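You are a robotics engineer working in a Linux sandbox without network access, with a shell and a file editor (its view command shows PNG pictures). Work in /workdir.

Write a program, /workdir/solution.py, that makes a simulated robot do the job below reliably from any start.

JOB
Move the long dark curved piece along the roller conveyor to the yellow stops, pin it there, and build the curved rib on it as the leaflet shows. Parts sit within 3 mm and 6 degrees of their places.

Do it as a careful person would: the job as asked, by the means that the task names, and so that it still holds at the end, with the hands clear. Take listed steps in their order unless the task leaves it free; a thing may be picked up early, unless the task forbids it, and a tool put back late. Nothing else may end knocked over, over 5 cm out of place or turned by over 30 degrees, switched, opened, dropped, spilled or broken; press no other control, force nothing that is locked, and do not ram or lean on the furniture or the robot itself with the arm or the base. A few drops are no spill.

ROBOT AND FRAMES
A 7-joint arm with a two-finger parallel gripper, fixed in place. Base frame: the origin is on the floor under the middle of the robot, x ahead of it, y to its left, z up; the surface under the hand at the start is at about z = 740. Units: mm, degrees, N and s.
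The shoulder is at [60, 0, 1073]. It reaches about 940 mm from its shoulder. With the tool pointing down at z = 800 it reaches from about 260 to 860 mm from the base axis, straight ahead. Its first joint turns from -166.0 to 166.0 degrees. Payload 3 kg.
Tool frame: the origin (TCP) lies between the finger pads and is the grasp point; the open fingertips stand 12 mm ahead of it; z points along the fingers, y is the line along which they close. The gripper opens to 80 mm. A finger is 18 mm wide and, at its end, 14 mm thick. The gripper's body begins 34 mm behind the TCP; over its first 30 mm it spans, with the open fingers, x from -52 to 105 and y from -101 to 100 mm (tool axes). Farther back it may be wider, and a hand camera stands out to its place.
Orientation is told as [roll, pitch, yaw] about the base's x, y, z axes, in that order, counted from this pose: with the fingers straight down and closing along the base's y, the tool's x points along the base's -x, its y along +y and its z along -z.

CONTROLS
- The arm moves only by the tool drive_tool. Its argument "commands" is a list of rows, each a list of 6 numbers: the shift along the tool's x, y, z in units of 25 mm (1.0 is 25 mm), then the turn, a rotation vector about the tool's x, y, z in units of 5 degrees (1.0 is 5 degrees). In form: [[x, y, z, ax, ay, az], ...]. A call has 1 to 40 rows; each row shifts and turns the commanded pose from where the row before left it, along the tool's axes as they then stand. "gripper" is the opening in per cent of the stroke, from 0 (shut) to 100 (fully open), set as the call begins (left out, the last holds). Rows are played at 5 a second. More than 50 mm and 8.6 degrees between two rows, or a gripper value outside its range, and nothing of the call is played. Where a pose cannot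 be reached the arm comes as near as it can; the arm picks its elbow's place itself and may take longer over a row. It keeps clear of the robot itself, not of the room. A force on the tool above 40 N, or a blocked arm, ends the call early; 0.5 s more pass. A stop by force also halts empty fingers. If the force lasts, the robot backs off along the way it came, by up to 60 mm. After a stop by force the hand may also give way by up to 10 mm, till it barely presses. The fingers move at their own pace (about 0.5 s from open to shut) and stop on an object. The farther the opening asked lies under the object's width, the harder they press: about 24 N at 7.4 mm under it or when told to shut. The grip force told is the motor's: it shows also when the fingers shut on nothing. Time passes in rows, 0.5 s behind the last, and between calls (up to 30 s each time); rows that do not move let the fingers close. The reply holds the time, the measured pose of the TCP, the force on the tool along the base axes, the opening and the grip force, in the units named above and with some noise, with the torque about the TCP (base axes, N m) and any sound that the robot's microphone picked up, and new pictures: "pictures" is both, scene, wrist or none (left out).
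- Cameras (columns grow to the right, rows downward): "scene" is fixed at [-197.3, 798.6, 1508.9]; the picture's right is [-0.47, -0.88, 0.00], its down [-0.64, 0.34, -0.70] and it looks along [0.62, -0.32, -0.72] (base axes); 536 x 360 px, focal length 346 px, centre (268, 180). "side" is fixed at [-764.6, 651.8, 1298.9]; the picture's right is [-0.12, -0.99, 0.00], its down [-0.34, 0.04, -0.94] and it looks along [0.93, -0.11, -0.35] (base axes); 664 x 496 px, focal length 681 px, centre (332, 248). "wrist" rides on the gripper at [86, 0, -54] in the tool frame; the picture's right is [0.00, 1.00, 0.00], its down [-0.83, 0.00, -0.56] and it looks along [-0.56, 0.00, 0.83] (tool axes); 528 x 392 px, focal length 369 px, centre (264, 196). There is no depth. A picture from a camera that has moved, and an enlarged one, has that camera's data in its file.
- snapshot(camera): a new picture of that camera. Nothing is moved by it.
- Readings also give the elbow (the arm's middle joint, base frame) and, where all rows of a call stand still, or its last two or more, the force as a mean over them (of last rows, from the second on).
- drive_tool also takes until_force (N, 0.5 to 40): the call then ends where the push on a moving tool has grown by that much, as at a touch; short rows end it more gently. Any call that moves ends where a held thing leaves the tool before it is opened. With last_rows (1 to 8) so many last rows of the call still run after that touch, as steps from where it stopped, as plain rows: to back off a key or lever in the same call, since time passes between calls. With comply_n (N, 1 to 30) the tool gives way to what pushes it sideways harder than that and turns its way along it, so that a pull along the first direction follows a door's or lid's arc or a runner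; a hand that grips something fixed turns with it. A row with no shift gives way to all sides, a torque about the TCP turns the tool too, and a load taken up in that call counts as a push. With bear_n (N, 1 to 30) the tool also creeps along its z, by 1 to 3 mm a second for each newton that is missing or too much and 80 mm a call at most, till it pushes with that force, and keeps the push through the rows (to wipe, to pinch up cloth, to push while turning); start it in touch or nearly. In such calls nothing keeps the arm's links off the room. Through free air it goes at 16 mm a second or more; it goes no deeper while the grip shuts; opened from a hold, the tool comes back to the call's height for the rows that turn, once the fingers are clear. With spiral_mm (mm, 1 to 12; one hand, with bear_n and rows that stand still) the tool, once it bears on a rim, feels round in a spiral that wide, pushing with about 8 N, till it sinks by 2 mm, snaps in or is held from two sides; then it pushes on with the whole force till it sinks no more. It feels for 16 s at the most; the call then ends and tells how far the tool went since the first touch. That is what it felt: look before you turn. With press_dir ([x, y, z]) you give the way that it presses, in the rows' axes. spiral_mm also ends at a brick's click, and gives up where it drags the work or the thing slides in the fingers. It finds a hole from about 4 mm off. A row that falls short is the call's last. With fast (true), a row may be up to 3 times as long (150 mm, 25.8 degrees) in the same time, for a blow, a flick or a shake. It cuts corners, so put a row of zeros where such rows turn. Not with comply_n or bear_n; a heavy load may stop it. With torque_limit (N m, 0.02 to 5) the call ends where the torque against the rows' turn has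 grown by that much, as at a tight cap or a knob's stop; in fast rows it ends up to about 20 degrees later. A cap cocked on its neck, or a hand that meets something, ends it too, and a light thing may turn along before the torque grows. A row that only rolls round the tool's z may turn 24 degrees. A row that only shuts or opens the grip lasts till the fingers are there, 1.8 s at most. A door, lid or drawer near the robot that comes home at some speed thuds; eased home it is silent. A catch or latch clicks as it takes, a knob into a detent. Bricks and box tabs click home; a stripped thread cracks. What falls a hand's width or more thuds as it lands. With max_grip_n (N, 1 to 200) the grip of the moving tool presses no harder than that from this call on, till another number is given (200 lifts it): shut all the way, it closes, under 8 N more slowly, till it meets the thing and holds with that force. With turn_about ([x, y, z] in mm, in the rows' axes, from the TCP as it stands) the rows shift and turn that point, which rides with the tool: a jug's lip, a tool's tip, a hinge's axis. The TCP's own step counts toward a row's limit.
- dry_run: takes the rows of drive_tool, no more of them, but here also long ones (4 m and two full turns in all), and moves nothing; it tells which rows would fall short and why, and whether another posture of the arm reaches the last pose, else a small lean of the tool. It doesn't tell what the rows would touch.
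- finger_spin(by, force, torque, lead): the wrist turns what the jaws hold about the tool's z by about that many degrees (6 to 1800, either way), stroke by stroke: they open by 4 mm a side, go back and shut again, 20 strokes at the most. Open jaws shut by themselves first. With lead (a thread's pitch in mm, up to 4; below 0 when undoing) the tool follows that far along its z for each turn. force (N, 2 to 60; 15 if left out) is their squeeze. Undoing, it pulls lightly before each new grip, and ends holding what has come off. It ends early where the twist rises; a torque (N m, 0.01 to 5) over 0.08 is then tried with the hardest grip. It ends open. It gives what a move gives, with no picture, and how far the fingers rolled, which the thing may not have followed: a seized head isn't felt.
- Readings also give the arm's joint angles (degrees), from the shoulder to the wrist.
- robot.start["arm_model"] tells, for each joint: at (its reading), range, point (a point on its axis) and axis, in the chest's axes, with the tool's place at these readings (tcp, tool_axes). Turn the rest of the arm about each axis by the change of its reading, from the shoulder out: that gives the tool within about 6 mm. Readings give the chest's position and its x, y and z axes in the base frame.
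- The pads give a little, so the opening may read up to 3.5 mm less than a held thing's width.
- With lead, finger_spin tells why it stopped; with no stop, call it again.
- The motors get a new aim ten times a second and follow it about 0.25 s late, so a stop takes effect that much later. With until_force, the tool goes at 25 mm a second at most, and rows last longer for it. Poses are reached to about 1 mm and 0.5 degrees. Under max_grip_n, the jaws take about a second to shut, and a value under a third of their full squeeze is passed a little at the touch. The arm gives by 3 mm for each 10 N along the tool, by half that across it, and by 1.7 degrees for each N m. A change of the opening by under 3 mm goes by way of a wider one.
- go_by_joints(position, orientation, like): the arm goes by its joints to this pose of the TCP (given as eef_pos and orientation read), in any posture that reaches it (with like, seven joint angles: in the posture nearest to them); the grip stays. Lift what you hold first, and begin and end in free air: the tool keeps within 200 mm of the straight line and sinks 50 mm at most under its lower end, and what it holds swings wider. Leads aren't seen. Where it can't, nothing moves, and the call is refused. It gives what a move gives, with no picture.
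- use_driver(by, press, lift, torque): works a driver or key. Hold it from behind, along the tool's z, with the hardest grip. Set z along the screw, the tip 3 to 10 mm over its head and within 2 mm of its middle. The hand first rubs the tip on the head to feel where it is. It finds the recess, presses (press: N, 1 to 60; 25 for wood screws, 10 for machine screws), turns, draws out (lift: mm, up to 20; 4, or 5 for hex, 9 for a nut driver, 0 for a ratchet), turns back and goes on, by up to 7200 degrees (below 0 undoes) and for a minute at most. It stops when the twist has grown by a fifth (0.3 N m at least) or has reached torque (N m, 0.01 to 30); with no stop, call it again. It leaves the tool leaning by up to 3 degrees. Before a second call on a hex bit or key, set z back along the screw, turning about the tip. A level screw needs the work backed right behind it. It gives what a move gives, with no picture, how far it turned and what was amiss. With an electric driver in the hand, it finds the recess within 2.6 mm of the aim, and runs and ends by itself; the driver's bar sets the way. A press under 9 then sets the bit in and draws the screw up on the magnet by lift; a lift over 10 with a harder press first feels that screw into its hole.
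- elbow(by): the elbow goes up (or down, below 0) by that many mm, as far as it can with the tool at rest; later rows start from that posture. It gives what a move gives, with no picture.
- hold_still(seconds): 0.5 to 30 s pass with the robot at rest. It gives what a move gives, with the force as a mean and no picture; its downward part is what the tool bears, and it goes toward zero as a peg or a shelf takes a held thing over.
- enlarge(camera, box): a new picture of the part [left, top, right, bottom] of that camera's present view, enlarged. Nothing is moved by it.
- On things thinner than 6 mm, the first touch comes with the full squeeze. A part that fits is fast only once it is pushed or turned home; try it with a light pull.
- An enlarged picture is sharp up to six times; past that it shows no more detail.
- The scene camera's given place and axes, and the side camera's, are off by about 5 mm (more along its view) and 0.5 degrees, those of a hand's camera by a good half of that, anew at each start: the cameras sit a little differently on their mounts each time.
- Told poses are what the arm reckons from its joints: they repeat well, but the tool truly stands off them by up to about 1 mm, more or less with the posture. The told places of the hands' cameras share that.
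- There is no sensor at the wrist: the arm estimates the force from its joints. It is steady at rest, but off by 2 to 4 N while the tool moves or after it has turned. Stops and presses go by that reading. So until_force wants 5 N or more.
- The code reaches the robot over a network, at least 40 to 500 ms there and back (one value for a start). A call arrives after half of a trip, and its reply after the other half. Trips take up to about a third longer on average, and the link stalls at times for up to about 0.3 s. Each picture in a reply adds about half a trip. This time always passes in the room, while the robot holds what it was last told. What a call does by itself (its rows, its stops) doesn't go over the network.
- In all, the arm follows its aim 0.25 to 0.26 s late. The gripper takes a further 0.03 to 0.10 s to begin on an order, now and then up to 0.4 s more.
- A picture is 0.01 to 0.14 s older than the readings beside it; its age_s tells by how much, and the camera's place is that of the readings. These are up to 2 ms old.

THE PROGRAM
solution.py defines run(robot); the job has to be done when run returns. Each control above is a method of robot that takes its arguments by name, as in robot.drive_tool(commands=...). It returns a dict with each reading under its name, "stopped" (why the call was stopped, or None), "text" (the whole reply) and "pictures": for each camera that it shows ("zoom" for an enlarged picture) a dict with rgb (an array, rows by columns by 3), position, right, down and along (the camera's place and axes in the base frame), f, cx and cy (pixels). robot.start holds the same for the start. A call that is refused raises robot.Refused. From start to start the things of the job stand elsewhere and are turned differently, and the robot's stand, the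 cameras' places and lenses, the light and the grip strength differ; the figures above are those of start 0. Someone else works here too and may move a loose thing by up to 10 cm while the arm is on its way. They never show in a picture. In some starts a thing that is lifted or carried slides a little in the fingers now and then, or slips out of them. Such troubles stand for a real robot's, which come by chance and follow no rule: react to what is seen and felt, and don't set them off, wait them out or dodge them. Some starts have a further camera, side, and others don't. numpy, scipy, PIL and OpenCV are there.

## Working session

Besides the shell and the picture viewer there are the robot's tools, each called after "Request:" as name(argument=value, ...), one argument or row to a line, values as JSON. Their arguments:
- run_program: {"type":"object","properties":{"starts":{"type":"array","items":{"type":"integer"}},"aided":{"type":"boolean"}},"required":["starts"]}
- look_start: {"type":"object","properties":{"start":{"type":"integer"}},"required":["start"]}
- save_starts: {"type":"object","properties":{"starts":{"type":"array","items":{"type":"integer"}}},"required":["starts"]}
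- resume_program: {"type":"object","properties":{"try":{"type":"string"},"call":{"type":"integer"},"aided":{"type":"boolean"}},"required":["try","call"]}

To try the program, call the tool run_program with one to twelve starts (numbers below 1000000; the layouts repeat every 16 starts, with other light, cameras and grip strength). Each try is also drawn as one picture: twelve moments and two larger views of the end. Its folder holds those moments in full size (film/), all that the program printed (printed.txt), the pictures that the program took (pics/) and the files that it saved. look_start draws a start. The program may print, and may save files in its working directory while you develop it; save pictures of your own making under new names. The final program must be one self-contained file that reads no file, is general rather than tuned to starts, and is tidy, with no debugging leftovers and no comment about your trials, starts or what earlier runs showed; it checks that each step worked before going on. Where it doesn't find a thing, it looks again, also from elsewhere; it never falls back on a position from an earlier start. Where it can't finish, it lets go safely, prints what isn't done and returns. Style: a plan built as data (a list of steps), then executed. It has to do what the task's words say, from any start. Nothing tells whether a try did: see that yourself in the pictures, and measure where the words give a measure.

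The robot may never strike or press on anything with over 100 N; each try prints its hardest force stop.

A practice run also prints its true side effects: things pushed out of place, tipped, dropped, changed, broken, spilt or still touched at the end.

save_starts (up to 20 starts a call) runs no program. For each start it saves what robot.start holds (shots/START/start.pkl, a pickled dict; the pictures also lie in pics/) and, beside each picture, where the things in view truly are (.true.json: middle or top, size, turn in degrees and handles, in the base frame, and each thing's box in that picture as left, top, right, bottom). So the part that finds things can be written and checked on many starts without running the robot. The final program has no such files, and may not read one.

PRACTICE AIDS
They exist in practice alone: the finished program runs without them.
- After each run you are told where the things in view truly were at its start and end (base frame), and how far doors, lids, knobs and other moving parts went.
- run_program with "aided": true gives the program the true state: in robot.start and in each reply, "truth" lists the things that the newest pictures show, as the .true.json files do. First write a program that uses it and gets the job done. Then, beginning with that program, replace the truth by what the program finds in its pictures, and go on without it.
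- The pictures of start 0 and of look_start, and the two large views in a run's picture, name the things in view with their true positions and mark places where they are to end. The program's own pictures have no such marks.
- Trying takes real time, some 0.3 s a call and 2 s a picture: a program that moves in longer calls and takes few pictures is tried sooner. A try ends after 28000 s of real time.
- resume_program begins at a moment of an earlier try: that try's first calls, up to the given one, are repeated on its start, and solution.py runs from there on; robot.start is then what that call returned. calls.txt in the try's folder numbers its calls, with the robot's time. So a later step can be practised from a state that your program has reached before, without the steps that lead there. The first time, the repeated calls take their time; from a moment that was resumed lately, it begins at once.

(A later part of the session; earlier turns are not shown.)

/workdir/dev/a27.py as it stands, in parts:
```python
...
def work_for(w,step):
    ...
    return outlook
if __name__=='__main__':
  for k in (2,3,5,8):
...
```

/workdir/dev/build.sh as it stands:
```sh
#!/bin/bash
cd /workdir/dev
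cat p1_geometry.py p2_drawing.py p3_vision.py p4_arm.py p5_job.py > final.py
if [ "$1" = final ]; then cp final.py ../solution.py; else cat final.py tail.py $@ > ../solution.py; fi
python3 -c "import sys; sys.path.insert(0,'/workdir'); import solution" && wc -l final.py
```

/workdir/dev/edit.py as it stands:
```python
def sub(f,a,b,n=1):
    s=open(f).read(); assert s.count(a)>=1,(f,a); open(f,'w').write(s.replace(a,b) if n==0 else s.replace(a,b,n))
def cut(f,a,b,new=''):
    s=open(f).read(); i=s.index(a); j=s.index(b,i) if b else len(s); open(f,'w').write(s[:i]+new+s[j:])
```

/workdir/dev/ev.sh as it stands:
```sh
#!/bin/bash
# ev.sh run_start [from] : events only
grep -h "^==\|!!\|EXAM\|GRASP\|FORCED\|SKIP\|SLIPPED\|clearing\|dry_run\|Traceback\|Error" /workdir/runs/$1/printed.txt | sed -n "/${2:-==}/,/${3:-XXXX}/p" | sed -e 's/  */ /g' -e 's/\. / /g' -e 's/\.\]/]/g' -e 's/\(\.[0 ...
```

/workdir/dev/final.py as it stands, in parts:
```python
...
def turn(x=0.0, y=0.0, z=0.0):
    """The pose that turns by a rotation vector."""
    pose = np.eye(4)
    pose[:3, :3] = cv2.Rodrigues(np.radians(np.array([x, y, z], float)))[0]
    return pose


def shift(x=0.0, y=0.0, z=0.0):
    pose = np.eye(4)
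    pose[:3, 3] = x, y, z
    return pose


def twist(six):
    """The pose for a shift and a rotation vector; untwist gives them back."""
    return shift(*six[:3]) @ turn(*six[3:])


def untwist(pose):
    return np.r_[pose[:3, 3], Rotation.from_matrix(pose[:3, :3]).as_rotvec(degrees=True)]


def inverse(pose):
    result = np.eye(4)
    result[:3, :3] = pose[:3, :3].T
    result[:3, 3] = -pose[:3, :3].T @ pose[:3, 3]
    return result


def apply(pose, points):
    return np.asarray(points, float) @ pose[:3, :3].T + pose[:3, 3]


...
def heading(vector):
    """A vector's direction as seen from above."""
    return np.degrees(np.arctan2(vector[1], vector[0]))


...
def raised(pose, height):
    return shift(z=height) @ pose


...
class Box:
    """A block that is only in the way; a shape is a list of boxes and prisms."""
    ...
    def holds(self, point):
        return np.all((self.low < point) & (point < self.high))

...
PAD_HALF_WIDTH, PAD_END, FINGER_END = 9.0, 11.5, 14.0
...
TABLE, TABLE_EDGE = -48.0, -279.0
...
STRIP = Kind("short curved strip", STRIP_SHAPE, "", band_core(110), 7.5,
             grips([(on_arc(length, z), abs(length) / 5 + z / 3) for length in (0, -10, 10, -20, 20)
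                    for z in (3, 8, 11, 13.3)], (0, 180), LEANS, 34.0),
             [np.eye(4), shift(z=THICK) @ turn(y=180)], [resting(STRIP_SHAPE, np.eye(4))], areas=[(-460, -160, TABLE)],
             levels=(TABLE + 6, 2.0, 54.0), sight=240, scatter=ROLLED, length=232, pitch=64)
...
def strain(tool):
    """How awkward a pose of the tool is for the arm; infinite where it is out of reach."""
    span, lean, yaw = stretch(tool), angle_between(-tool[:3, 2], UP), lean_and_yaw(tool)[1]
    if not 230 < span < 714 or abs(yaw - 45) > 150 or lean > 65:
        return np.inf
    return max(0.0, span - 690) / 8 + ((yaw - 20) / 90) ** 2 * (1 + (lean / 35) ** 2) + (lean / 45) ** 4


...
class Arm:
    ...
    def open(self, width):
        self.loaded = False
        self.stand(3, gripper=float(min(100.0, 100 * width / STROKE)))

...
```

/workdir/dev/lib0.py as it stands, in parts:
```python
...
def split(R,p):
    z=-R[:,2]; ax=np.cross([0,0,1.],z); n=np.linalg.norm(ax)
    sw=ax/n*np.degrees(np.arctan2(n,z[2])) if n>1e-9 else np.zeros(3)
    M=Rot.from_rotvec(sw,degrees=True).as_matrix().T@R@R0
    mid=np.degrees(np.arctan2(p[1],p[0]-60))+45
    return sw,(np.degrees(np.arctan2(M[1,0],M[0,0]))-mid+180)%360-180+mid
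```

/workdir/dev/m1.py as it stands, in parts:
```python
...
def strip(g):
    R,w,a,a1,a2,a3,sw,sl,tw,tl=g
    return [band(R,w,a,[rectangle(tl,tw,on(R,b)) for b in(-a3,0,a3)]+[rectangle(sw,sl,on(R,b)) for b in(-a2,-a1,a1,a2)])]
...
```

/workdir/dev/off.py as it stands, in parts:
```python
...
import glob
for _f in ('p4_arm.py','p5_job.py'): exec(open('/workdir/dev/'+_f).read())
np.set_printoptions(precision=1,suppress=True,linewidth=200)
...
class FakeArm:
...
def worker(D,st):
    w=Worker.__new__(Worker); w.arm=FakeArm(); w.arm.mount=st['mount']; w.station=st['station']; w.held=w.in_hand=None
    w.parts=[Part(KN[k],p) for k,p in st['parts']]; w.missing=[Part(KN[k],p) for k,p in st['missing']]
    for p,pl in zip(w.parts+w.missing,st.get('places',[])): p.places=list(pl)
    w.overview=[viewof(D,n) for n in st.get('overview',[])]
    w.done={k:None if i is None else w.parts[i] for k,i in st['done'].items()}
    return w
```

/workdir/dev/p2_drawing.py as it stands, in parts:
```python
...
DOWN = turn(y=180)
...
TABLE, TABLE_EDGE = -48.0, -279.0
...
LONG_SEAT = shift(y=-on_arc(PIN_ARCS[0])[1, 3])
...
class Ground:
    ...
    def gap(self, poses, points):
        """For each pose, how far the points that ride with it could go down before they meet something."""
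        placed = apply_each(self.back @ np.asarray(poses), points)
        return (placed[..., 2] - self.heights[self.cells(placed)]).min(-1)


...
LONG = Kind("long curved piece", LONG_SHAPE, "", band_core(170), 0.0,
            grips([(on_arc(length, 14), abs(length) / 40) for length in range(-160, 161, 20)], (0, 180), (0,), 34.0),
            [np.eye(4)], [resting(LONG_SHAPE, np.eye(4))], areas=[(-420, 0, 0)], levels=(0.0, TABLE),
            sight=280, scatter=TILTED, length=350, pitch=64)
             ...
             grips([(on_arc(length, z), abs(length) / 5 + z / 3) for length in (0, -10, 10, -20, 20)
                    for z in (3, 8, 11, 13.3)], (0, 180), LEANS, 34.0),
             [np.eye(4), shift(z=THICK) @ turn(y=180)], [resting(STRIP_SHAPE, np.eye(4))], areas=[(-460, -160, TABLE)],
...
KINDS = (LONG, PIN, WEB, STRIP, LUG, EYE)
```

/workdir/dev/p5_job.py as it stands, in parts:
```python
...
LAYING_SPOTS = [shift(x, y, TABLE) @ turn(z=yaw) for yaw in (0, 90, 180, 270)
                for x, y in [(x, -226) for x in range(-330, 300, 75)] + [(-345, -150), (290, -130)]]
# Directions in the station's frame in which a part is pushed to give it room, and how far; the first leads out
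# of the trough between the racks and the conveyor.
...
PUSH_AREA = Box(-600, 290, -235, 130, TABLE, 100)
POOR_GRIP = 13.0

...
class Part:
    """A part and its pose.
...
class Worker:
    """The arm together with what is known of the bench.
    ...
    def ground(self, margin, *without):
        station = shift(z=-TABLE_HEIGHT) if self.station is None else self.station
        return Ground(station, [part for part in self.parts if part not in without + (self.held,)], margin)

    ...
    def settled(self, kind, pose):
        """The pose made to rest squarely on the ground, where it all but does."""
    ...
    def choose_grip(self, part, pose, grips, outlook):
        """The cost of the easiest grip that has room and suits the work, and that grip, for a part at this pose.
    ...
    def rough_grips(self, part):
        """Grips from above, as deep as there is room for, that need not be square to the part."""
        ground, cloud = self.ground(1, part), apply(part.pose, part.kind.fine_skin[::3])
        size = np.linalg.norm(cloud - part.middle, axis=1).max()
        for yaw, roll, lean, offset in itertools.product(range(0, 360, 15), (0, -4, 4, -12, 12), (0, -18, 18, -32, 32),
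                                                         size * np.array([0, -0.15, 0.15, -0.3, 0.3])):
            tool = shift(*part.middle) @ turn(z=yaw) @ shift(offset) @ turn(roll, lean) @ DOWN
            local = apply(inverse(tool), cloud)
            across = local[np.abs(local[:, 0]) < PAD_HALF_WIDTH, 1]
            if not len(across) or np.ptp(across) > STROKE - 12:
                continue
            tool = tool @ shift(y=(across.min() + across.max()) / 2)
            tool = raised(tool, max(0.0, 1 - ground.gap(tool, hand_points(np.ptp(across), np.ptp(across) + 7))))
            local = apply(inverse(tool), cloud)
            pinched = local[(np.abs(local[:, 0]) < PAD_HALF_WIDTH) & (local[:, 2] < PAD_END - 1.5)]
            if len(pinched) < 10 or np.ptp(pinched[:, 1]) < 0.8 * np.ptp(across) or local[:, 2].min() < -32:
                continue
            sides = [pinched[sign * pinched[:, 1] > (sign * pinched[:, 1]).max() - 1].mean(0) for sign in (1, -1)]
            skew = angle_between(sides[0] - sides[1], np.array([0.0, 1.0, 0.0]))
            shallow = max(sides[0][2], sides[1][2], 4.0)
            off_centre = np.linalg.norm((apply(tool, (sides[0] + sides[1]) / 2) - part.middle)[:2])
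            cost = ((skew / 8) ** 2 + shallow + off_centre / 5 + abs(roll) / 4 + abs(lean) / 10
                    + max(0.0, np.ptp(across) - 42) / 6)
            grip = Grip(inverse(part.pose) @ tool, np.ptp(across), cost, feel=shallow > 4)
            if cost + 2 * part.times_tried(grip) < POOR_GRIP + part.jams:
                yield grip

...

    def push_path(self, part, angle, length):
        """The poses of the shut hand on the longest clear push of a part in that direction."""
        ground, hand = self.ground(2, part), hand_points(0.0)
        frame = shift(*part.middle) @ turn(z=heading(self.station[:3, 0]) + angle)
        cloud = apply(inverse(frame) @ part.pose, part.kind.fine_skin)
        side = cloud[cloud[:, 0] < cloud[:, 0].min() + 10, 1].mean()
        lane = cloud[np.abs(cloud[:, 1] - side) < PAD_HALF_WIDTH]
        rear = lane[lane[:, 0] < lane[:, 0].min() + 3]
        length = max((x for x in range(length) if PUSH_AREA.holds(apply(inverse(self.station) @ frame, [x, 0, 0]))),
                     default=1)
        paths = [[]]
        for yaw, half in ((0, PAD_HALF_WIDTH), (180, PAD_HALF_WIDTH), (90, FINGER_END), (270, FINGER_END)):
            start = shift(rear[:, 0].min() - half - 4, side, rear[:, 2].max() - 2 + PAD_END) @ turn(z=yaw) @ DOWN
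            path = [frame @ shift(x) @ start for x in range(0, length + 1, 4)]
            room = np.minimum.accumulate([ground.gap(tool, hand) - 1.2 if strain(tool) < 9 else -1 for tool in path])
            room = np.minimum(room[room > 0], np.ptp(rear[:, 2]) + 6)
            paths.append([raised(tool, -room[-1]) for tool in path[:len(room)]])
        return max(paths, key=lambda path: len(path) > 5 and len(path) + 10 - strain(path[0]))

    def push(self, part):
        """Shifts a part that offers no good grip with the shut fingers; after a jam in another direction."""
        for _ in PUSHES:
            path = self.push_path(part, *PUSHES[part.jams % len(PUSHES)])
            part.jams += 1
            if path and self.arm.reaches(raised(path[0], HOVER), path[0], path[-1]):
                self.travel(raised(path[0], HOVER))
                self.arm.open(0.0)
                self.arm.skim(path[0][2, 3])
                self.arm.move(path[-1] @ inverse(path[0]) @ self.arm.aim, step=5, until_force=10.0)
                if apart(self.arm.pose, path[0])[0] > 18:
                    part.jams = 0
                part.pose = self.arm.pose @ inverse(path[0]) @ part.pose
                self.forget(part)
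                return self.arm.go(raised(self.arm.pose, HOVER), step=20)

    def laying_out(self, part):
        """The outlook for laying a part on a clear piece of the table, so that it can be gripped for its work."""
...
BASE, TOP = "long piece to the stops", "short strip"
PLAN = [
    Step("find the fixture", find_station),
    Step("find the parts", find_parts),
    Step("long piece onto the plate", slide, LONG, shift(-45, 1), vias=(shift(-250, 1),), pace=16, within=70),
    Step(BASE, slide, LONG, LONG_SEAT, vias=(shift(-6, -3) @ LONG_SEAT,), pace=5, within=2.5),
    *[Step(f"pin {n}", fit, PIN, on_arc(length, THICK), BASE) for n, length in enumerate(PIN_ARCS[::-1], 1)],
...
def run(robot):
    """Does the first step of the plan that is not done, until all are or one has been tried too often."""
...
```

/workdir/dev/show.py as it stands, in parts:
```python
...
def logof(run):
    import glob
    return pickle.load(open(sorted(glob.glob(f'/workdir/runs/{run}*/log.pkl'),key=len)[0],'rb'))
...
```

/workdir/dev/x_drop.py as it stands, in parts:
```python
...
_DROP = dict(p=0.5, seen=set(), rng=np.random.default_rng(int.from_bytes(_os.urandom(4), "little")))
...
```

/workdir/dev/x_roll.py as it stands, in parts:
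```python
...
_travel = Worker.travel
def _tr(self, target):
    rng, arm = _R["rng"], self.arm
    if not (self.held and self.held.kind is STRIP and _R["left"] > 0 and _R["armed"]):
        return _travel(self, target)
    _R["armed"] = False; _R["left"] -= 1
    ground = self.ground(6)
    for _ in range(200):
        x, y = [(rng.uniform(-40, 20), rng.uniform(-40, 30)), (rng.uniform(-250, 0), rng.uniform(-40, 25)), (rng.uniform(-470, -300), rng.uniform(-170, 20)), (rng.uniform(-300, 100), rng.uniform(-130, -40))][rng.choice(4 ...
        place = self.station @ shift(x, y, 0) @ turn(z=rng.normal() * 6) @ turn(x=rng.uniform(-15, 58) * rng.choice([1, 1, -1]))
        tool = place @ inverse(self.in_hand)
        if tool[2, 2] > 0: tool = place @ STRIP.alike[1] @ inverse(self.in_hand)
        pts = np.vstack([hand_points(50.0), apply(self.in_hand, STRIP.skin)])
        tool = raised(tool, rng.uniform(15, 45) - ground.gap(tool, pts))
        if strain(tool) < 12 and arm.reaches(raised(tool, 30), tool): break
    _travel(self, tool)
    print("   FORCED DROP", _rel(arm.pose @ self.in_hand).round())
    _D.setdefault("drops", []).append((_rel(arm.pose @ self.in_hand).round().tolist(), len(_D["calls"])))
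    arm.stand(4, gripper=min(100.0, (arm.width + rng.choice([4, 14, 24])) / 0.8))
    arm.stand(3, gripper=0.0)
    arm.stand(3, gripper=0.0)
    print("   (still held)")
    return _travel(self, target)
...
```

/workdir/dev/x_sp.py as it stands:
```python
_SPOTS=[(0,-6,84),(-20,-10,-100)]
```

```bash
cd /workdir/dev; python3 - <<'E'
from edit import *
sub('p2_drawing.py','for z in (3, 8, 11, 13.3)]','for z in (3, 8, 11, 13.3, 14.5)]')
sub('p5_job.py','''        size = np.linalg.norm(cloud - part.middle, axis=1).max()
''','''        frame = shift(*part.middle) @ turn(z=heading(part.pose[:3, 0]))
        size = np.linalg.norm(cloud - part.middle, axis=1).max()
''')
sub('p5_job.py','tool = shift(*part.middle) @ turn(z=yaw) @ shift(offset) @ turn(roll, lean) @ DOWN','tool = frame @ turn(z=yaw) @ shift(offset) @ turn(roll, lean) @ DOWN')
E
cat > a28.py <<'E'
from a27 import *
stations={}
for f in sorted(glob.glob('/workdir/runs/*/printed.txt')):
    n=int(f.split('start')[-1].split('/')[0])%16
    for l in open(f):
        if l.startswith('   mount') and 'station' in l:
            stations[n]=twist(np.array(l.split('station')[1].strip().strip('[]').split(),float)); break
pickle.dump(stations,open('stations.pkl','wb'))
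def make(station,upto):
    w=Worker.__new__(Worker); w.arm=FakeArm(); w.station=station; w.held=None; w.missing=[]; w.done={}
    lg=Part(LONG,station@LONG_SEAT); w.parts=[lg]; w.done[BASE]=lg
    racks={k:list(k.racks) for k in KINDS}; later=False
    for s in PLAN:
        if s.action is not fit: continue
        if s is upto: later=True; racks[s.kind][:1]=[]; continue
        if not later:
            p=Part(s.kind,w.done[s.host].pose@s.seat); w.parts.append(p); w.done[s.name]=p; racks[s.kind][:1]=[]
        elif racks[s.kind]: w.parts.append(Part(s.kind,station@racks[s.kind].pop()))
    return w
if __name__=='__main__':
  for n in sorted(stations):
    if n%2!=int(sys.argv[1]): continue
    row=[]
    for s in PLAN:
        if s.action is not fit: continue
        w=make(stations[n],s); part=Part(s.kind,w.station); w.parts.append(part); work=work_for(w,s); ground=w.ground(15,part); kind=s.kind
        poses=[w.station@spot@kind.rests[0].pose for spot in LAYING_SPOTS if apply(spot @ kind.rests[0].pose, kind.skin)[:, 1].min() > TABLE_EDGE + 10]
        C=[w.choose_grip(part,p,kind.grips,work)[0] for p in poses if ground.gap(p,kind.skin)>-1]
        row.append(f"{s.name.replace(' ','')[-5:]}:{sum(c<np.inf for c in C)}/{len(C)}({min(C):.0f})")
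    print(n,untwist(stations[n])[[0,1,5]].round(),' '.join(row),flush=True)
E
time (OMP_NUM_THREADS=1 python3 a28.py 0 > /tmp/o0 &  OMP_NUM_THREADS=1 python3 a28.py 1 > /tmp/o1; wait); cat /tmp/o0 /tmp/o1
```

```text
0 [633. 427. -45.] pin1:25/39(6) pin2:25/39(6) web1:27/44(8) web2:27/44(8) web3:9/44(8) web4:22/44(8) strip:12/12(5) lug1:31/44(6) lug2:31/44(6) ngeye:37/38(6)
2 [597. 392. -45.] pin1:26/39(6) pin2:26/39(6) web1:27/44(8) web2:27/44(8) web3:9/44(8) web4:23/44(8) strip:12/12(5) lug1:32/44(6) lug2:32/44(6) ngeye:37/38(6)
4 [597. 392. -45.] pin1:26/39(6) pin2:26/39(6) web1:27/44(8) web2:27/44(8) web3:9/44(8) web4:23/44(8) strip:12/12(5) lug1:32/44(6) lug2:32/44(6) ngeye:37/38(6)
6 [633. 356. -45.] pin1:24/39(6) pin2:24/39(6) web1:27/44(8) web2:27/44(8) web3:9/44(8) web4:23/44(8) strip:12/12(5) lug1:32/44(6) lug2:27/44(6) ngeye:37/38(6)
8 [632. 498. -45.] pin1:26/39(7) pin2:26/39(7) web1:18/44(13) web2:19/44(10) web3:9/44(9) web4:21/44(8) strip:12/12(6) lug1:31/44(7) lug2:31/44(7) ngeye:36/38(7)
10 [668. 462. -45.] pin1:24/39(7) pin2:24/39(7) web1:0/44(inf) web2:19/44(10) web3:9/44(8) web4:22/44(8) strip:12/12(7) lug1:30/44(7) lug2:30/44(7) ngeye:35/38(7)
12 [667. 393. -45.] pin1:24/39(7) pin2:24/39(7) web1:25/44(8) web2:26/44(8) web3:9/44(8) web4:22/44(8) strip:12/12(5) lug1:31/44(7) lug2:27/44(7) ngeye:35/38(7)
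14 [634. 357. -45.] pin1:24/39(6) pin2:24/39(6) web1:27/44(8) web2:27/44(8) web3:9/44(8) web4:23/44(8) strip:12/12(5) lug1:32/44(6) lug2:27/44(6) ngeye:37/38(6)
1 [703. 287. -45.] pin1:22/39(7) pin2:22/39(7) web1:25/44(8) web2:25/44(8) web3:9/44(9) web4:22/44(9) strip:12/12(6) lug1:25/44(6) lug2:25/44(6) ngeye:28/38(6)
3 [598. 392. -45.] pin1:26/39(6) pin2:26/39(6) web1:27/44(8) web2:27/44(8) web3:9/44(8) web4:23/44(8) strip:12/12(5) lug1:32/44(6) lug2:32/44(6) ngeye:37/39(6)
5 [668. 322. -45.] pin1:23/39(7) pin2:23/39(7) web1:26/44(8) web2:26/44(8) web3:9/44(8) web4:23/44(8) strip:12/12(5) lug1:31/44(7) lug2:26/44(7) ngeye:28/38(7)
7 [562. 427. -45.] pin1:27/39(6) pin2:27/39(6) web1:28/44(8) web2:27/44(8) web3:9/44(8) web4:23/44(8) strip:12/12(5) lug1:31/44(6) lug2:31/44(6) ngeye:37/38(6)
9 [738. 392. -45.] pin1:22/39(7) pin2:22/39(7) web1:0/44(inf) web2:0/44(inf) web3:9/44(8) web4:21/44(8) strip:11/12(10) lug1:30/44(7) lug2:25/44(7) ngeye:34/38(7)
11 [597. 392. -45.] pin1:26/39(6) pin2:26/39(6) web1:27/44(8) web2:27/44(8) web3:9/44(8) web4:23/44(8) strip:12/12(5) lug1:32/44(6) lug2:32/44(6) ngeye:37/38(6)
13 [702. 357. -45.] pin1:23/39(7) pin2:23/39(7) web1:25/44(8) web2:26/44(8) web3:9/44(8) web4:22/44(8) strip:12/12(5) lug1:32/44(7) lug2:27/44(7) ngeye:29/39(7)
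15 [597. 393. -45.] pin1:26/39(6) pin2:26/39(6) web1:27/44(8) web2:27/44(8) web3:9/44(8) web4:23/44(8) strip:12/12(5) lug1:32/44(6) lug2:32/44(6) ngeye:37/39(6)
real	5m2.773s
user	9m44.486s
sys	0m6.629s
```

```bash
cd /workdir/dev; ./build.sh x_res.py x_roll.py
```

```text
1658 final.py
```

Request:
resume_program(
  try="032_start25",
  call=377,
  aided=true,
)

```text
start 25: the program ran to its end; ended at 2338 s after 849 calls; force stops 1, the hardest at 40 N; side effects: none; picture: runs/049_start25/film.png
truly, at the start (base frame, mm): long dark curved piece middle [433.0, 695.0, 792.0], turned -45.0 degrees; short curved strip middle [311.0, 634.0, 756.0], turned -39.0 degrees; web plate middle [439.0, 466.0, 771.0], turned 45.0 degrees; web plate middle [472.0, 433.0, 771.0], turned 45.0 degrees; web plate middle [504.0, 401.0, 771.0], turned 45.0 degrees; web plate middle [537.0, 368.0, 771.0], turned 45.0 degrees; fixing lug middle [597.0, 308.0, 764.0], turned 45.0 degrees; lifting eye middle [629.0, 276.0, 773.0], turned 45.0 degrees; fixing lug middle [662.0, 243.0, 764.0], turned 45.0 degrees; locating pin middle [586.0, 447.0, 768.0], turned -127.0 degrees; locating pin middle [701.0, 92.0, 764.0], turned -97.0 degrees
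truly, at the end (base frame, mm): long dark curved piece middle [746.0, 400.0, 792.0], turned -45.0 degrees; short curved strip middle [941.0, 176.0, 769.0], turned -22.0 degrees; web plate middle [734.0, 433.0, 816.0], turned 49.0 degrees; web plate middle [779.0, 387.0, 816.0], turned 41.0 degrees; web plate middle [683.0, 471.0, 816.0], turned -123.0 degrees; web plate middle [817.0, 336.0, 816.0], turned 34.0 degrees; fixing lug middle [597.0, 308.0, 764.0], turned 45.0 degrees; lifting eye middle [629.0, 276.0, 773.0], turned 45.0 degrees; fixing lug middle [662.0, 243.0, 764.0], turned 45.0 degrees; locating pin middle [631.0, 500.0, 800.0], turned -17.0 degrees; locating pin middle [847.0, 284.0, 800.0], turned -102.0 degrees
truly, parts that move: conveyor roller turns from 0 (shut) to 360 (open) degrees: 1505.9 at the start, 1505.9 to 1505.9 on the way, 1505.9 at the end; conveyor roller turns from 0 (shut) to 360 (open) degrees: 799.9 at the start, 799.9 to 799.9 on the way, 799.9 at the end; conveyor roller turns from 0 (shut) to 360 (open) degrees: 786.1 at the start, 786.1 to 786.1 on the way, 786.1 at the end; conveyor roller turns from 0 (shut) to 360 (open) degrees: 582.6 at the start, 582.6 to 582.6 on the way, 582.6 at the end; conveyor roller turns from 0 (shut) to 360 (open) degrees: 429.4 at the start, 429.4 to 429.4 on the way, 429.4 at the end; conveyor roller turns from 0 (shut) to 360 (open) degrees: 742.5 at the start, 742.5 to 742.5 on the way, 742.5 at the end; conveyor roller turns from 0 (shut) to 360 (open) degrees: 273.6 at the start, 273.6 to 273.6 on the way, 273.6 at the end; conveyor roller turns from 0 (shut) to 360 (open) degrees: 772 at the start, 772 to 772 on the way, 772 at the end
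                                                                                                                                                                                                                                                                                                                                                                                                                                                                                                                                                                                                                                                                                                                                                                                                                                                                                                                                                                                                                                                                                                                                                                                                                                                                                                                                                                                                                                                                                                                                                                                                                                                                                                                                                                                                                                                                                                                                                                                                                                            .
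SLIPS ['short strip', 'short strip', 'short strip', 'short strip'] TROUBLES ['short strip: the short curved strip cannot be gripped as it lies', 'short strip: the fingers did not close on the short curved strip', 'short strip: the fingers did not close on the short curved strip', 'short strip: the fingers did not close on the short curved strip', 'short strip: the short curved strip cannot be gripped as it lies', 'short strip: the short curved strip cannot be gripped as it lies'] LEFT ['short strip'] cpu 534 calls 394 views 143
```

```bash
cd /workdir/dev; ./ev.sh 049_start25 | grep -v "SLIPPED\|slipped\|^=="
```

```text
 GRASP short curved strip at [-474.4 -123.7 -36 -0 -0 6.2] grip [ 0 0 8 -18.8 0 179.0] w 34.0 cost 3.9 play 14.0 feel False
 FORCED DROP [ 27 -98 48 34 1 2]
 EXAM#0 short curved strip guess [ 28 -77 -40] -> [ 26 -80 -30 -117 -0 -0] tilt 117 sup 0.9 views 3 true err 0.7 tilt 117
 GRASP-PUSH short curved strip 0
 EXAM#1 short curved strip guess [ 132 -101 -40] -> [ 136 -103 -39 -176 -0 1] tilt 176 sup 0.8 views 3 true err 0.8 tilt 176
 GRASP-PUSH short curved strip 0
 EXAM#2 short curved strip guess [ 289 -102 -38] -> [ 283 -102 -39 -177 -4 1] tilt 177 sup 0.8 views 3 true err 1.2 tilt 177
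 GRASP short curved strip at [ 282.8 -101.5 -39.1 -176.6 -4.0 0.9] grip [ -0.2 -0.8 -8.2 -176.9 0.8 28.8] w 34.3 cost 11.8 play 14.0 feel True
 EXAM#3 short curved strip guess [ 271 -224 -40] -> [ 271 -223 -41 -179 -0 -0] tilt 179 sup 0.8 views 1 true err 1.0 tilt 180
 GRASP short curved strip at [ 271.4 -223.1 -40.5 -179.3 -0.4 -0.0] grip [ 19.9 -0.4 -6.5 3.8 173.9 -0.2 ] w 34.0 cost 9.4 play 14.0 feel False
 FORCED DROP [-20 -9 94 1 178 21]
 EXAM#4 short curved strip guess [-24 -45 8] -> [-25 -32 -0 -0 0 7] tilt 0 sup 0.8 views 3 true err 0.6 tilt 180
 GRASP short curved strip at [-24.5 -31.8 0 -0 -0 7.3] grip [ -19.9 -0.4 14.5 9.2 0.2 -177.2] w 34.0 cost 9.4 play 7.0 feel False
 FORCED DROP [ 0 -15 81 9 -1 -12]
 EXAM#5 short curved strip guess [ -4 -97 -40] -> [ -1 -95 -38 -173 1 0] tilt 173 sup 0.9 views 3 true err 0.6 tilt 6
 GRASP-PUSH short curved strip 0
 EXAM#6 short curved strip guess [200 -97 -40] -> [ 206 -101 -40 180 8 -0] tilt 180 sup 0.8 views 3 true err 0.8 tilt 0
 GRASP-PUSH short curved strip 0
 EXAM#7 short curved strip guess [276 -93 -40] -> [283 -94 -40 179 17 -0] tilt 180 sup 0.9 views 3 true err 0.8 tilt 0
 GRASP short curved strip at [ 282.8 -93.8 -48 0 -0 -168.8] grip [-0.1 -0.0 14.7 -0 18 0 ] w 34.1 cost 10.2 play 14.0 feel True
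 EXAM#8 short curved strip guess [ 269 -226 -46] -> [ 269 -225 -48 0 -0 0] tilt 0 sup 0.9 views 1 true err 1.1 tilt 0
 GRASP short curved strip at [ 269.2 -224.8 -48 -0 -0 0.2] grip [ 0 0 14.5 0 -12 0 ] w 34.0 cost 6.0 play 14.0 feel False
 FORCED DROP [-61 -9 73 27 1 5]
 EXAM#9 short curved strip guess [-64 -37 8] -> [-62 -18 -0 0 -0 6] tilt 0 sup 0.9 views 3 true err 0.9 tilt 0
 GRASP-PUSH short curved strip 0
 EXAM#10 short curved strip guess [168 -37 8] -> [149 -39 -0 0 0 -3] tilt 0 sup 0.8 views 3 true err 0.7 tilt 0
 GRASP-PUSH short curved strip 0
 EXAM#11 short curved strip guess [279 -67 -40] -> [ 281 -52 -13 -24 -164 3] tilt 166 sup 0.9 views 3 true err 0.2 tilt 14
 GRASP-PUSH short curved strip 0
 GRASP-PUSH short curved strip 4
 GRASP-PUSH short curved strip 8
 GRASP-PUSH short curved strip 12
!! trouble: the short curved strip cannot be gripped as it lies
 GRASP short curved strip at [ 280.5 -52.1 -12.7 -24.1 -164.3 3.2] grip [-22.0 -6.7 -3.8 137.4 51.6 -18.9] w 55.0 cost 27.8 play 14.0 feel True
!! trouble: the fingers did not close on the short curved strip
 EXAM#12 short curved strip guess [280 -52 -13] -> [ 281 -52 -13 -24 -164 3] tilt 166 sup 0.8 views 1 true err 0.4 tilt 14
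 GRASP-PUSH short curved strip 16
 GRASP short curved strip at [ 280.8 -52.0 -12.8 -23.8 -164.1 3.4] grip [ 56.3 -2.7 -3.3 60.5 139.5 -22.8] w 64.4 cost 30.9 play 14.0 feel True
!! trouble: the fingers did not close on the short curved strip
 EXAM#13 short curved strip guess [287 -13 -40] -> [289 -4 -22 1 13 23] tilt 13 sup 0.9 views 3 true err 0.9 tilt 13
 GRASP-PUSH short curved strip 20
 GRASP-PUSH short curved strip 24
 GRASP short curved strip at [288.6 -4.2 -22.4 0.6 13.0 23.0] grip [-87.2 -17.1 16.5 10.3 -35.6 76.5] w 62.3 cost 38.3 play 7.0 feel True
!! trouble: the fingers did not close on the short curved strip
 EXAM#14 short curved strip guess [289 -5 -22] -> [292 -3 -22 0 13 23] tilt 13 sup 0.8 views 1 true err 0.4 tilt 13
 GRASP-PUSH short curved strip 28
 GRASP-PUSH short curved strip 32
 GRASP-PUSH short curved strip 36
 GRASP-PUSH short curved strip 40
 GRASP-PUSH short curved strip 44
 GRASP-PUSH short curved strip 48
!! trouble: the short curved strip cannot be gripped as it lies
 GRASP-PUSH short curved strip 52
 GRASP-PUSH short curved strip 56
 GRASP-PUSH short curved strip 60
 GRASP-PUSH short curved strip 64
 GRASP-PUSH short curved strip 68
 GRASP-PUSH short curved strip 72
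!! trouble: the short curved strip cannot be gripped as it lies
SKIP short strip
```

```bash
cd /workdir/dev; python3 - <<'E'
from edit import *
cut('p5_job.py',"# Directions in the station's frame in which a part is pushed","POOR_GRIP",'''# The areas within which a part is pushed to give it room, and the directions and lengths of the pushes there.
# On the plate the first leads toward the rollers; on the table, out of the trough between racks and conveyor.
ON_PLATE, ON_TABLE = Box(-175, 175, -48, 70, 0, 100), Box(-600, 270, -235, 130, TABLE, 100)
PUSHES = {ON_PLATE: [(180, 220), (-90, 50), (90, 30), (0, 70)], ON_TABLE: [(0, 220), (90, 30), (-90, 50), (180, 70)]}
''')
sub('p5_job.py','def push_path(self, part, angle, length):','def push_path(self, part, area, angle, length):')
sub('p5_job.py','''        length = max((x for x in range(length) if PUSH_AREA.holds(apply(inverse(self.station) @ frame, [x, 0, 0]))),
                     default=1)''','''        length = max((x for x in range(length) if area.holds(apply(inverse(self.station) @ frame, [x, 0, 0]))),
                     default=1)''')
sub('p5_job.py','''        for _ in PUSHES:
            path = self.push_path(part, *PUSHES[part.jams % len(PUSHES)])
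''','''        area = ON_PLATE if ON_PLATE.holds(apply(inverse(self.station), part.middle)) else ON_TABLE
        for _ in PUSHES[area]:
            path = self.push_path(part, area, *PUSHES[area][part.jams % len(PUSHES[area])])
''')
E
cat > a29.py <<'E'
from a27 import *
import time
D=logof('049_start25')
for k,pose in ((9,None),(10,None),(9,shift(0,-23,0)),(9,shift(40,-25,0)),(9,shift(-175,-25,0)),(9,shift(-170,-18,0)@turn(z=6))):
    e=D['exams'][k]; w=worker(D,e['state']); S=w.missing[0]; w.missing=[]; w.parts.append(S); S.pose=w.settled(STRIP,e['out'][0]) if pose is None else w.station@pose
    w.work=work_for(w,[s for s in PLAN if s.name==TOP][0]); rel=lambda p:untwist(inverse(w.station)@p)
    t=time.time(); c,g=w.choose_grip(S,S.pose,STRIP.all_grips,w.work); t1=time.time()-t
    t=time.time(); lay=w.laying_out(S); t2=time.time()-t; t=time.time(); r=w.choose_grip(S,S.pose,w.rough_grips(S),lay)[0]; t3=time.time()-t
    print(rel(S.pose),'proper',round(c,1),'rough',round(r,1),'times',np.round([t1,t2,t3],1))
    for a,l in PUSHES[ON_PLATE]:
        p=w.push_path(S,ON_PLATE,a,l); print('   ',a,len(p),p and (rel(p[0])[:3],rel(p[-1])[:3]))
E
python3 a29.py
```

```text
[-62.  -18.1   0.   -0.   -0.    6.5] proper inf rough inf times [ 0.3 10.5  0.6]
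    180 29 (array([ 73.3, -17.6,  15.2]), array([-38.7, -17.6,  15.2]))
    -90 0 []
    90 8 (array([-158.8,  -74.4,   12.7]), array([-158.8,  -46.4,   12.7]))
    0 18 (array([-198.4,  -37.8,   12.7]), array([-130.4,  -37.8,   12.7]))
[149.5 -38.8  -0.   -0.   -0.   -3.3] proper inf rough inf times [ 0.2 10.5  0.7]
    180 0 []
    -90 0 []
    90 0 []
    0 7 (array([ 13.7, -43.6,  12.7]), array([ 37.7, -43.6,  12.7]))
[ -0. -23.   0.   0.   0.   0.] proper inf rough inf times [ 0.3 11.1  0.7]
    180 0 []
    -90 0 []
    90 8 (array([ -0.2, -53.1,  12.7]), array([ -0.2, -25.1,  12.7]))
    0 18 (array([-136. ,  -33.4,   12.7]), array([-68. , -33.4,  12.7]))
[ 40. -25.   0.   0.   0.   0.] proper inf rough inf times [ 0.2 10.8  0.7]
    180 0 []
    -90 0 []
    90 8 (array([ 39.8, -55.1,  12.7]), array([ 39.8, -27.1,  12.7]))
    0 18 (array([-96. , -35.4,  12.7]), array([-28. , -35.4,  12.7]))
[-175.  -25.    0.    0.    0.    0.] proper 13.7 rough 11.9 times [ 0.5 10.7  0.7]
    180 0 []
    -90 0 []
    90 0 []
    0 18 (array([-311. ,  -35.4,   12.7]), array([-243. ,  -35.4,   12.7]))
[-170.  -18.    0.    0.    0.    6.] proper 13.8 rough 15.0 times [ 0.5 10.8  0.7]
    180 0 []
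    -90 0 []
    90 8 (array([-266.8,  -73.3,   12.7]), array([-266.8,  -45.3,   12.7]))
    0 18 (array([-306.6,  -37. ,   12.7]), array([-238.6,  -37. ,   12.7]))
```

```bash
cd /workdir/dev; python3 - <<'E'
from edit import *
cut('p5_job.py',"        paths = [[]]\n","    def push(self",'''        least, best = np.inf, []
        for yaw, lean in itertools.product((0, 90, 180, 270), (0, -24, 24)):
            behind = 4 + (FINGER_END if yaw % 180 else PAD_HALF_WIDTH)
            height = rear[:, 2].max() - 2 + PAD_HALF_WIDTH * np.sin(np.radians(abs(lean)))
            start = shift(rear[:, 0].min() - behind, side, height) @ turn(z=yaw) @ turn(y=lean) @ shift(z=PAD_END)
            path = [frame @ shift(x) @ start @ DOWN for x in range(0, length + 1, 4)]
            room = np.minimum.accumulate([ground.gap(tool, hand) - 1.2 if strain(tool) < 9 else -1 for tool in path])
            room = np.minimum(room[room > 0], np.ptp(rear[:, 2]) + 6)
            cost = strain(path[0]) + abs(lean) / 3 - len(room)
            if len(room) > 5 and cost < least:
                least, best = cost, [raised(tool, -room[-1]) for tool in path[:len(room)]]
        return best

''')
E
sed -i 's/    t=time.time(); lay=.*/    t2=t3=r=0/' a29.py; sed -i 's/(rel(p\[0\])\[:3\],rel(p\[-1\])\[:3\])/(rel(p[0]@DOWN),rel(p[-1])[:3])/' a29.py; python3 a29.py
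```

```text
[-62.  -18.1   0.   -0.   -0.    6.5] proper inf rough 0 times [0.3 0.  0. ]
    180 29 (array([ 73.3, -17.6,  15.2,  -0. ,   0. ,  90. ]), array([-38.7, -17.6,  15.2]))
    -90 0 []
    90 8 (array([-158.8,  -74.4,   12.7,   -0. ,    0. ,   90. ]), array([-158.8,  -46.4,   12.7]))
    0 18 (array([-198.4,  -37.8,   12.7,   -0. ,    0. ,   90. ]), array([-130.4,  -37.8,   12.7]))
[149.5 -38.8  -0.   -0.   -0.   -3.3] proper inf rough 0 times [0.2 0.  0. ]
    180 55 (array([286.1, -58.6,  12.4,  18.8, -18.8,  88.6]), array([ 70.1, -58.6,  12.4]))
    -90 0 []
    90 8 (array([245.4, -93. ,   6.1,  18.8, -18.8,  88.6]), array([245.4, -65. ,   6.1]))
    0 7 (array([ 13.7, -43.6,  12.7,  -0. ,   0. ,  90. ]), array([ 37.7, -43.6,  12.7]))
[ -0. -23.   0.   0.   0.   0.] proper inf rough 0 times [0.3 0.  0. ]
    180 44 (array([136.3, -33.2,  12.7,  -0. ,   0. ,  90. ]), array([-35.7, -33.2,  12.7]))
    -90 6 (array([ -0. ,   2.3,  18.9,  18.8, -18.8,  88.6]), array([ -0. , -17.7,  18.9]))
    90 8 (array([ -0.2, -53.1,  12.7,  -0. ,   0. ,  90. ]), array([ -0.2, -25.1,  12.7]))
    0 18 (array([-136. ,  -33.4,   12.7,   -0. ,    0. ,   90. ]), array([-68. , -33.4,  12.7]))
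[ 40. -25.   0.   0.   0.   0.] proper inf rough 0 times [0.3 0.  0. ]
    180 54 (array([176.3, -39.8,  15.4,  18.8, -18.8,  88.6]), array([-35.7, -39.8,  15.4]))
    -90 0 []
    90 8 (array([ 39.8, -55.1,  12.7,  -0. ,   0. ,  90. ]), array([ 39.8, -27.1,  12.7]))
    0 18 (array([-96. , -35.4,  12.7,  -0. ,   0. ,  90. ]), array([-28. , -35.4,  12.7]))
[-175.  -25.    0.    0.    0.    0.] proper 13.7 rough 0 times [0.6 0.  0. ]
    180 0 []
    -90 0 []
    90 0 []
    0 18 (array([-311. ,  -35.4,   12.7,   -0. ,    0. ,   90. ]), array([-243. ,  -35.4,   12.7]))
[-170.  -18.    0.    0.    0.    6.] proper 13.8 rough 0 times [0.5 0.  0. ]
    180 0 []
    -90 0 []
    90 8 (array([-266.8,  -73.3,   12.7,   -0. ,    0. ,   90. ]), array([-266.8,  -45.3,   12.7]))
    0 18 (array([-306.6,  -37. ,   12.7,   -0. ,    0. ,   90. ]), array([-238.6,  -37. ,   12.7]))
```

```bash
cd /workdir/dev; python3 - <<'E'
from edit import *
sub('p5_job.py','''            cost = strain(path[0]) + abs(lean) / 3 - len(room)
            if len(room) > 5 and cost < least:
                least, best = cost, [raised(tool, -room[-1]) for tool in path[:len(room)]]
''','''            path = [raised(tool, -room[-1]) for tool in path[:len(room)]]
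            if len(path) > 5 and (cost := strain(path[0]) + abs(lean) / 3 - len(path)) < least:
                least, best = cost, path
''')
E
cat > a30.py <<'E'
from a27 import *
import cProfile,pstats
D=logof('049_start25')
e=D['exams'][9]; w=worker(D,e['state']); S=w.missing[0]; w.missing=[]; w.parts.append(S); S.pose=w.settled(STRIP,e['out'][0])
w.work=work_for(w,[s for s in PLAN if s.name==TOP][0])
cProfile.run('w.laying_out(S)','/tmp/pr'); pstats.Stats('/tmp/pr').sort_stats('cumtime').print_stats(12)
E
python3 a30.py | tail -18 | cut -c1-130; python3 a29.py | grep -A1 "^\[ -0"
```

```text
   Ordered by: cumulative time
   List reduced from 102 to 12 due to restriction <12>

   ncalls  tottime  percall  cumtime  percall filename:lineno(function)
        1    0.000    0.000   12.458   12.458 {built-in method builtins.exec}
        1    0.000    0.000   12.458   12.458 <string>:1(<module>)
        1    0.004    0.004   12.458   12.458 <string>:419(laying_out)
       12    0.039    0.003   12.434    1.036 <string>:265(choose_grip)
      807    0.026    0.000    9.297    0.012 /workdir/dev/a27.py:5(outlook)
      832    0.009    0.000    8.826    0.011 <string>:74(ground)
      832    2.633    0.003    8.817    0.011 <string>:85(__init__)
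     8320    3.496    0.000    3.496    0.000 {method 'at' of 'numpy.ufunc' objects}
    11028    0.038    0.000    1.570    0.000 <string>:28(strain)
33904/5662    0.024    0.000    1.418    0.000 {built-in method builtins.sorted}
    54646    0.071    0.000    1.226    0.000 <string>:96(cells)
   163938    0.432    0.000    1.154    0.000 <string>:97(<genexpr>)


[ -0. -23.   0.   0.   0.   0.] proper inf rough 0 times [0.3 0.  0. ]
    180 44 (array([136.3, -37.8,  15.4,  18.8, -18.8,  88.6]), array([-35.7, -37.8,  15.4]))
```

```bash
cd /workdir/dev; python3 - <<'E'
from edit import *
sub('x_roll.py','''        tool = place @ inverse(self.in_hand)
''','''        if _FIRST: place = self.station @ shift(*_FIRST[0] + rng.normal(size=2) * [5, 1], 0)
        tool = place @ inverse(self.in_hand)
''')
sub('x_roll.py','''    _travel(self, tool)
''','''    del _FIRST[:1]
    _travel(self, tool)
''')
sub('x_roll.py','left=5','left=_LEFT')
sub('x_roll.py','rng.uniform(15, 45) - ground.gap','(8 if _FIRST else rng.uniform(15, 45)) - ground.gap')
E
echo '_FIRST=[(0,-25),(20,-26)]; _LEFT=4' > x_sp.py; ./build.sh x_res.py x_sp.py x_roll.py
```

```text
1663 final.py
```

Request:
resume_program(
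  try="032_start25",
  call=377,
  aided=true,
)

```text
start 25: the program ran to its end; ended at 2191 s after 703 calls; force stops 0; side effects: none; picture: runs/050_start25/film.png
truly, at the start (base frame, mm): long dark curved piece middle [433.0, 695.0, 792.0], turned -45.0 degrees; short curved strip middle [311.0, 634.0, 756.0], turned -39.0 degrees; web plate middle [439.0, 466.0, 771.0], turned 45.0 degrees; web plate middle [472.0, 433.0, 771.0], turned 45.0 degrees; web plate middle [504.0, 401.0, 771.0], turned 45.0 degrees; web plate middle [537.0, 368.0, 771.0], turned 45.0 degrees; fixing lug middle [597.0, 308.0, 764.0], turned 45.0 degrees; lifting eye middle [629.0, 276.0, 773.0], turned 45.0 degrees; fixing lug middle [662.0, 243.0, 764.0], turned 45.0 degrees; locating pin middle [586.0, 447.0, 768.0], turned -127.0 degrees; locating pin middle [701.0, 92.0, 764.0], turned -97.0 degrees
truly, at the end (base frame, mm): long dark curved piece middle [746.0, 400.0, 792.0], turned -45.0 degrees; short curved strip middle [753.0, 406.0, 840.0], turned -45.0 degrees; web plate middle [734.0, 433.0, 816.0], turned 49.0 degrees; web plate middle [780.0, 388.0, 816.0], turned 41.0 degrees; web plate middle [683.0, 472.0, 816.0], turned -123.0 degrees; web plate middle [818.0, 337.0, 816.0], turned 33.0 degrees; fixing lug middle [597.0, 308.0, 764.0], turned 45.0 degrees; lifting eye middle [629.0, 276.0, 773.0], turned 45.0 degrees; fixing lug middle [662.0, 243.0, 764.0], turned 45.0 degrees; locating pin middle [631.0, 500.0, 800.0], turned -15.0 degrees; locating pin middle [847.0, 284.0, 800.0], turned -102.0 degrees; conveyor roller middle [591.0, 555.0, 776.0], turned to 929.0 degrees (shut 0.0, open 360.0); conveyor roller middle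 [562.0, 583.0, 776.0], turned to 799.9 degrees (shut 0.0, open 360.0); curved rib leaflet middle [853.0, 709.0, 873.0], turned -46.0 degrees; conveyor roller middle [534.0, 612.0, 776.0], turned to 786.1 degrees (shut 0.0, open 360.0); conveyor roller middle [506.0, 640.0, 776.0], turned to 796.3 degrees (shut 0.0, open 360.0)
truly, parts that move: conveyor roller turns from 0 (shut) to 360 (open) degrees: 1505.9 at the start, 929 to 1505.9 on the way, 929 at the end; conveyor roller turns from 0 (shut) to 360 (open) degrees: 799.9 at the start, 799.9 to 799.9 on the way, 799.9 at the end; conveyor roller turns from 0 (shut) to 360 (open) degrees: 786.1 at the start, 786.1 to 786.1 on the way, 786.1 at the end; conveyor roller turns from 0 (shut) to 360 (open) degrees: 582.6 at the start, 582.6 to 582.6 on the way, 582.6 at the end; conveyor roller turns from 0 (shut) to 360 (open) degrees: 429.4 at the start, 429.4 to 429.4 on the way, 429.4 at the end; conveyor roller turns from 0 (shut) to 360 (open) degrees: 742.5 at the start, 742.5 to 742.5 on the way, 742.5 at the end; conveyor roller turns from 0 (shut) to 360 (open) degrees: 273.6 at the start, 273.6 to 273.6 on the way, 273.6 at the end; conveyor roller turns from 0 (shut) to 360 (open) degrees: 772 at the start, 772 to 772 on the way, 772 at the end
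                                                                                                                                                                                                                                                                                                                                                                                                                                                                                                                                                                                                                                                                                                                                                                                                                                                                                                                                                                                                                                                                                                                                                                                                                                                                                                                                                                                                                                                                                                                                                                                                                                                                                                                                                                                                                                                                                                                                                                                                                                                                                                                                                                                                                                                                                                                                         .
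SLIPS ['short strip', 'short strip', 'short strip', 'short strip'] TROUBLES ['short strip: the short curved strip cannot be gripped as it lies', 'short strip: the fingers did not close on the short curved strip'] LEFT [] cpu 321 calls 455 views 165
```

```bash
cd /workdir/dev; ./ev.sh 050_start25 | grep -v "SLIPPED\|slipped\|^=="
```

```text
 GRASP short curved strip at [-474.4 -123.7 -36 -0 -0 6.2] grip [ 0 0 8 -18.8 0 179.0] w 34.0 cost 3.9 play 14.0 feel False
 FORCED DROP [ -4 -26 25 0 -0 0]
 EXAM#0 short curved strip guess [-12 -41 8] -> [ -3 -25 -0 -0 -0 -1] tilt 0 sup 0.8 views 3 true err 0.7 tilt 0
 GRASP-PUSH short curved strip 0
 EXAM#1 short curved strip guess [-156 -45 8] -> [-164 -39 -0 0 0 10] tilt 0 sup 0.8 views 3 true err 1.1 tilt 0
 GRASP short curved strip at [-163.6 -38.5 -0.0 -0 -0 9.8] grip [-19.9 -0.4 14.5 0.1 -6 2.5] w 34.0 cost 9.4 play 14.0 feel False
 FORCED DROP [ 14 -25 17 -0 -0 -0]
 EXAM#2 short curved strip guess [ 12 -41 8] -> [ 13 -25 -0 -0 -0 0] tilt 0 sup 0.8 views 3 true err 0.8 tilt 0
 GRASP-PUSH short curved strip 0
 EXAM#3 short curved strip guess [-11 -24 5] -> [ -7 -24 -0 -0 0 1] tilt 0 sup 0.9 views 3 true err 0.9 tilt 0
 GRASP-PUSH short curved strip 0
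 EXAM#4 short curved strip guess [-156 -45 8] -> [-165 -39 0 0 0 11] tilt 0 sup 0.8 views 3 true err 0.3 tilt 0
 GRASP short curved strip at [-164.5 -38.9 0.0 -0 -0 10.8 ] grip [ -19.9 -0.4 14.5 9.2 0.2 -177.2] w 34.0 cost 9.4 play 14.0 feel False
 FORCED DROP [-13 -33 47 46 -1 -1]
 EXAM#5 short curved strip guess [-20 -45 8] -> [-13 -35 -0 -0 0 -4] tilt 0 sup 0.8 views 3 true err 0.7 tilt 0
 GRASP short curved strip at [-13.3 -34.5 0 -0 -0 -3.7] grip [-0.1 -0.0 14.7 -0 18 -0 ] w 34.1 cost 10.2 play 14.0 feel True
 EXAM#6 short curved strip guess [ 269 -226 -48] -> [ 269 -225 -48 0 -0 -0] tilt 0 sup 0.9 views 1 true err 0.7 tilt 0
 GRASP short curved strip at [ 268.7 -225.4 -48.3 0.2 -0.0 -0.1] grip [ 0 0 14.5 0 -12 0 ] w 34.0 cost 6.0 play 14.0 feel False
 FORCED DROP [-376 -127 -8 5 0 3]
 EXAM#7 short curved strip guess [-361 -103 -40] -> [-376 -102 -36 12 178 -16] tilt 170 sup 0.8 views 3 true err 0.8 tilt 10
 GRASP-PUSH short curved strip 0
 EXAM#8 short curved strip guess [-172 -109 -40] -> [-167 -103 -47 -3 -0 -9] tilt 3 sup 0.8 views 3 true err 0.7 tilt 3
 GRASP-PUSH short curved strip 0
 EXAM#9 short curved strip guess [-162 -102 -47] -> [-168 -104 -47 -3 -0 -9] tilt 3 sup 0.8 views 3 true err 0.5 tilt 3
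 GRASP-PUSH short curved strip 1
 EXAM#10 short curved strip guess [-172 -105 -40] -> [-167 -95 -48 -0 -0 -2] tilt 0 sup 0.8 views 3 true err 0.6 tilt 0
 GRASP-PUSH short curved strip 0
 EXAM#11 short curved strip guess [ 8 -105 -40] -> [ 14 -98 -48 0 -0 -9] tilt 0 sup 0.8 views 3 true err 0.6 tilt 0
 GRASP-PUSH short curved strip 0
 EXAM#12 short curved strip guess [ 19 -97 -48] -> [ 15 -98 -48 0 0 -9] tilt 0 sup 0.8 views 3 true err 0.8 tilt 0
 GRASP-PUSH short curved strip 1
!! trouble: the short curved strip cannot be gripped as it lies
 EXAM#13 short curved strip guess [ 12 -105 -40] -> [ 14 -92 -48 -0 -0 -0] tilt 0 sup 0.8 views 3 true err 0.4 tilt 0
 GRASP-PUSH short curved strip 0
 EXAM#14 short curved strip guess [ 215 -123 -40] -> [ 222 -102 -40 18 179 -0] tilt 180 sup 0.9 views 3 true err 0.9 tilt 0
 GRASP short curved strip at [ 222.3 -101.7 -48 -0 -0 -11.7] grip [ -0.1 -0.0 15.5 0 -0 180 ] w 34.1 cost 8.9 play 7.0 feel True
!! trouble: the fingers did not close on the short curved strip
 EXAM#15 short curved strip guess [ 222 -102 -48] -> [ 222 -102 -48 -0 0 -12] tilt 0 sup 0.9 views 1 true err 0.7 tilt 0
 GRASP-PUSH short curved strip 0
 EXAM#16 short curved strip guess [ 255 -127 -40] -> [ 264 -108 -40 -23 -178 0] tilt 180 sup 0.9 views 3 true err 1.0 tilt 0
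 GRASP short curved strip at [ 264.4 -108.1 -48 -0 -0 -14.9] grip [ 0 0 14.5 -28.1 0 177.7] w 34.0 cost 6.6 play 14.0 feel False
```

```bash
cd /workdir/dev; cat > x_far.py <<'E'
_DROP["p"] = 0.55; _DROP["far"] = 0.75; _DROP["most"] = 8
E
./build.sh x_drop.py x_far.py
```

```text
1663 final.py
```

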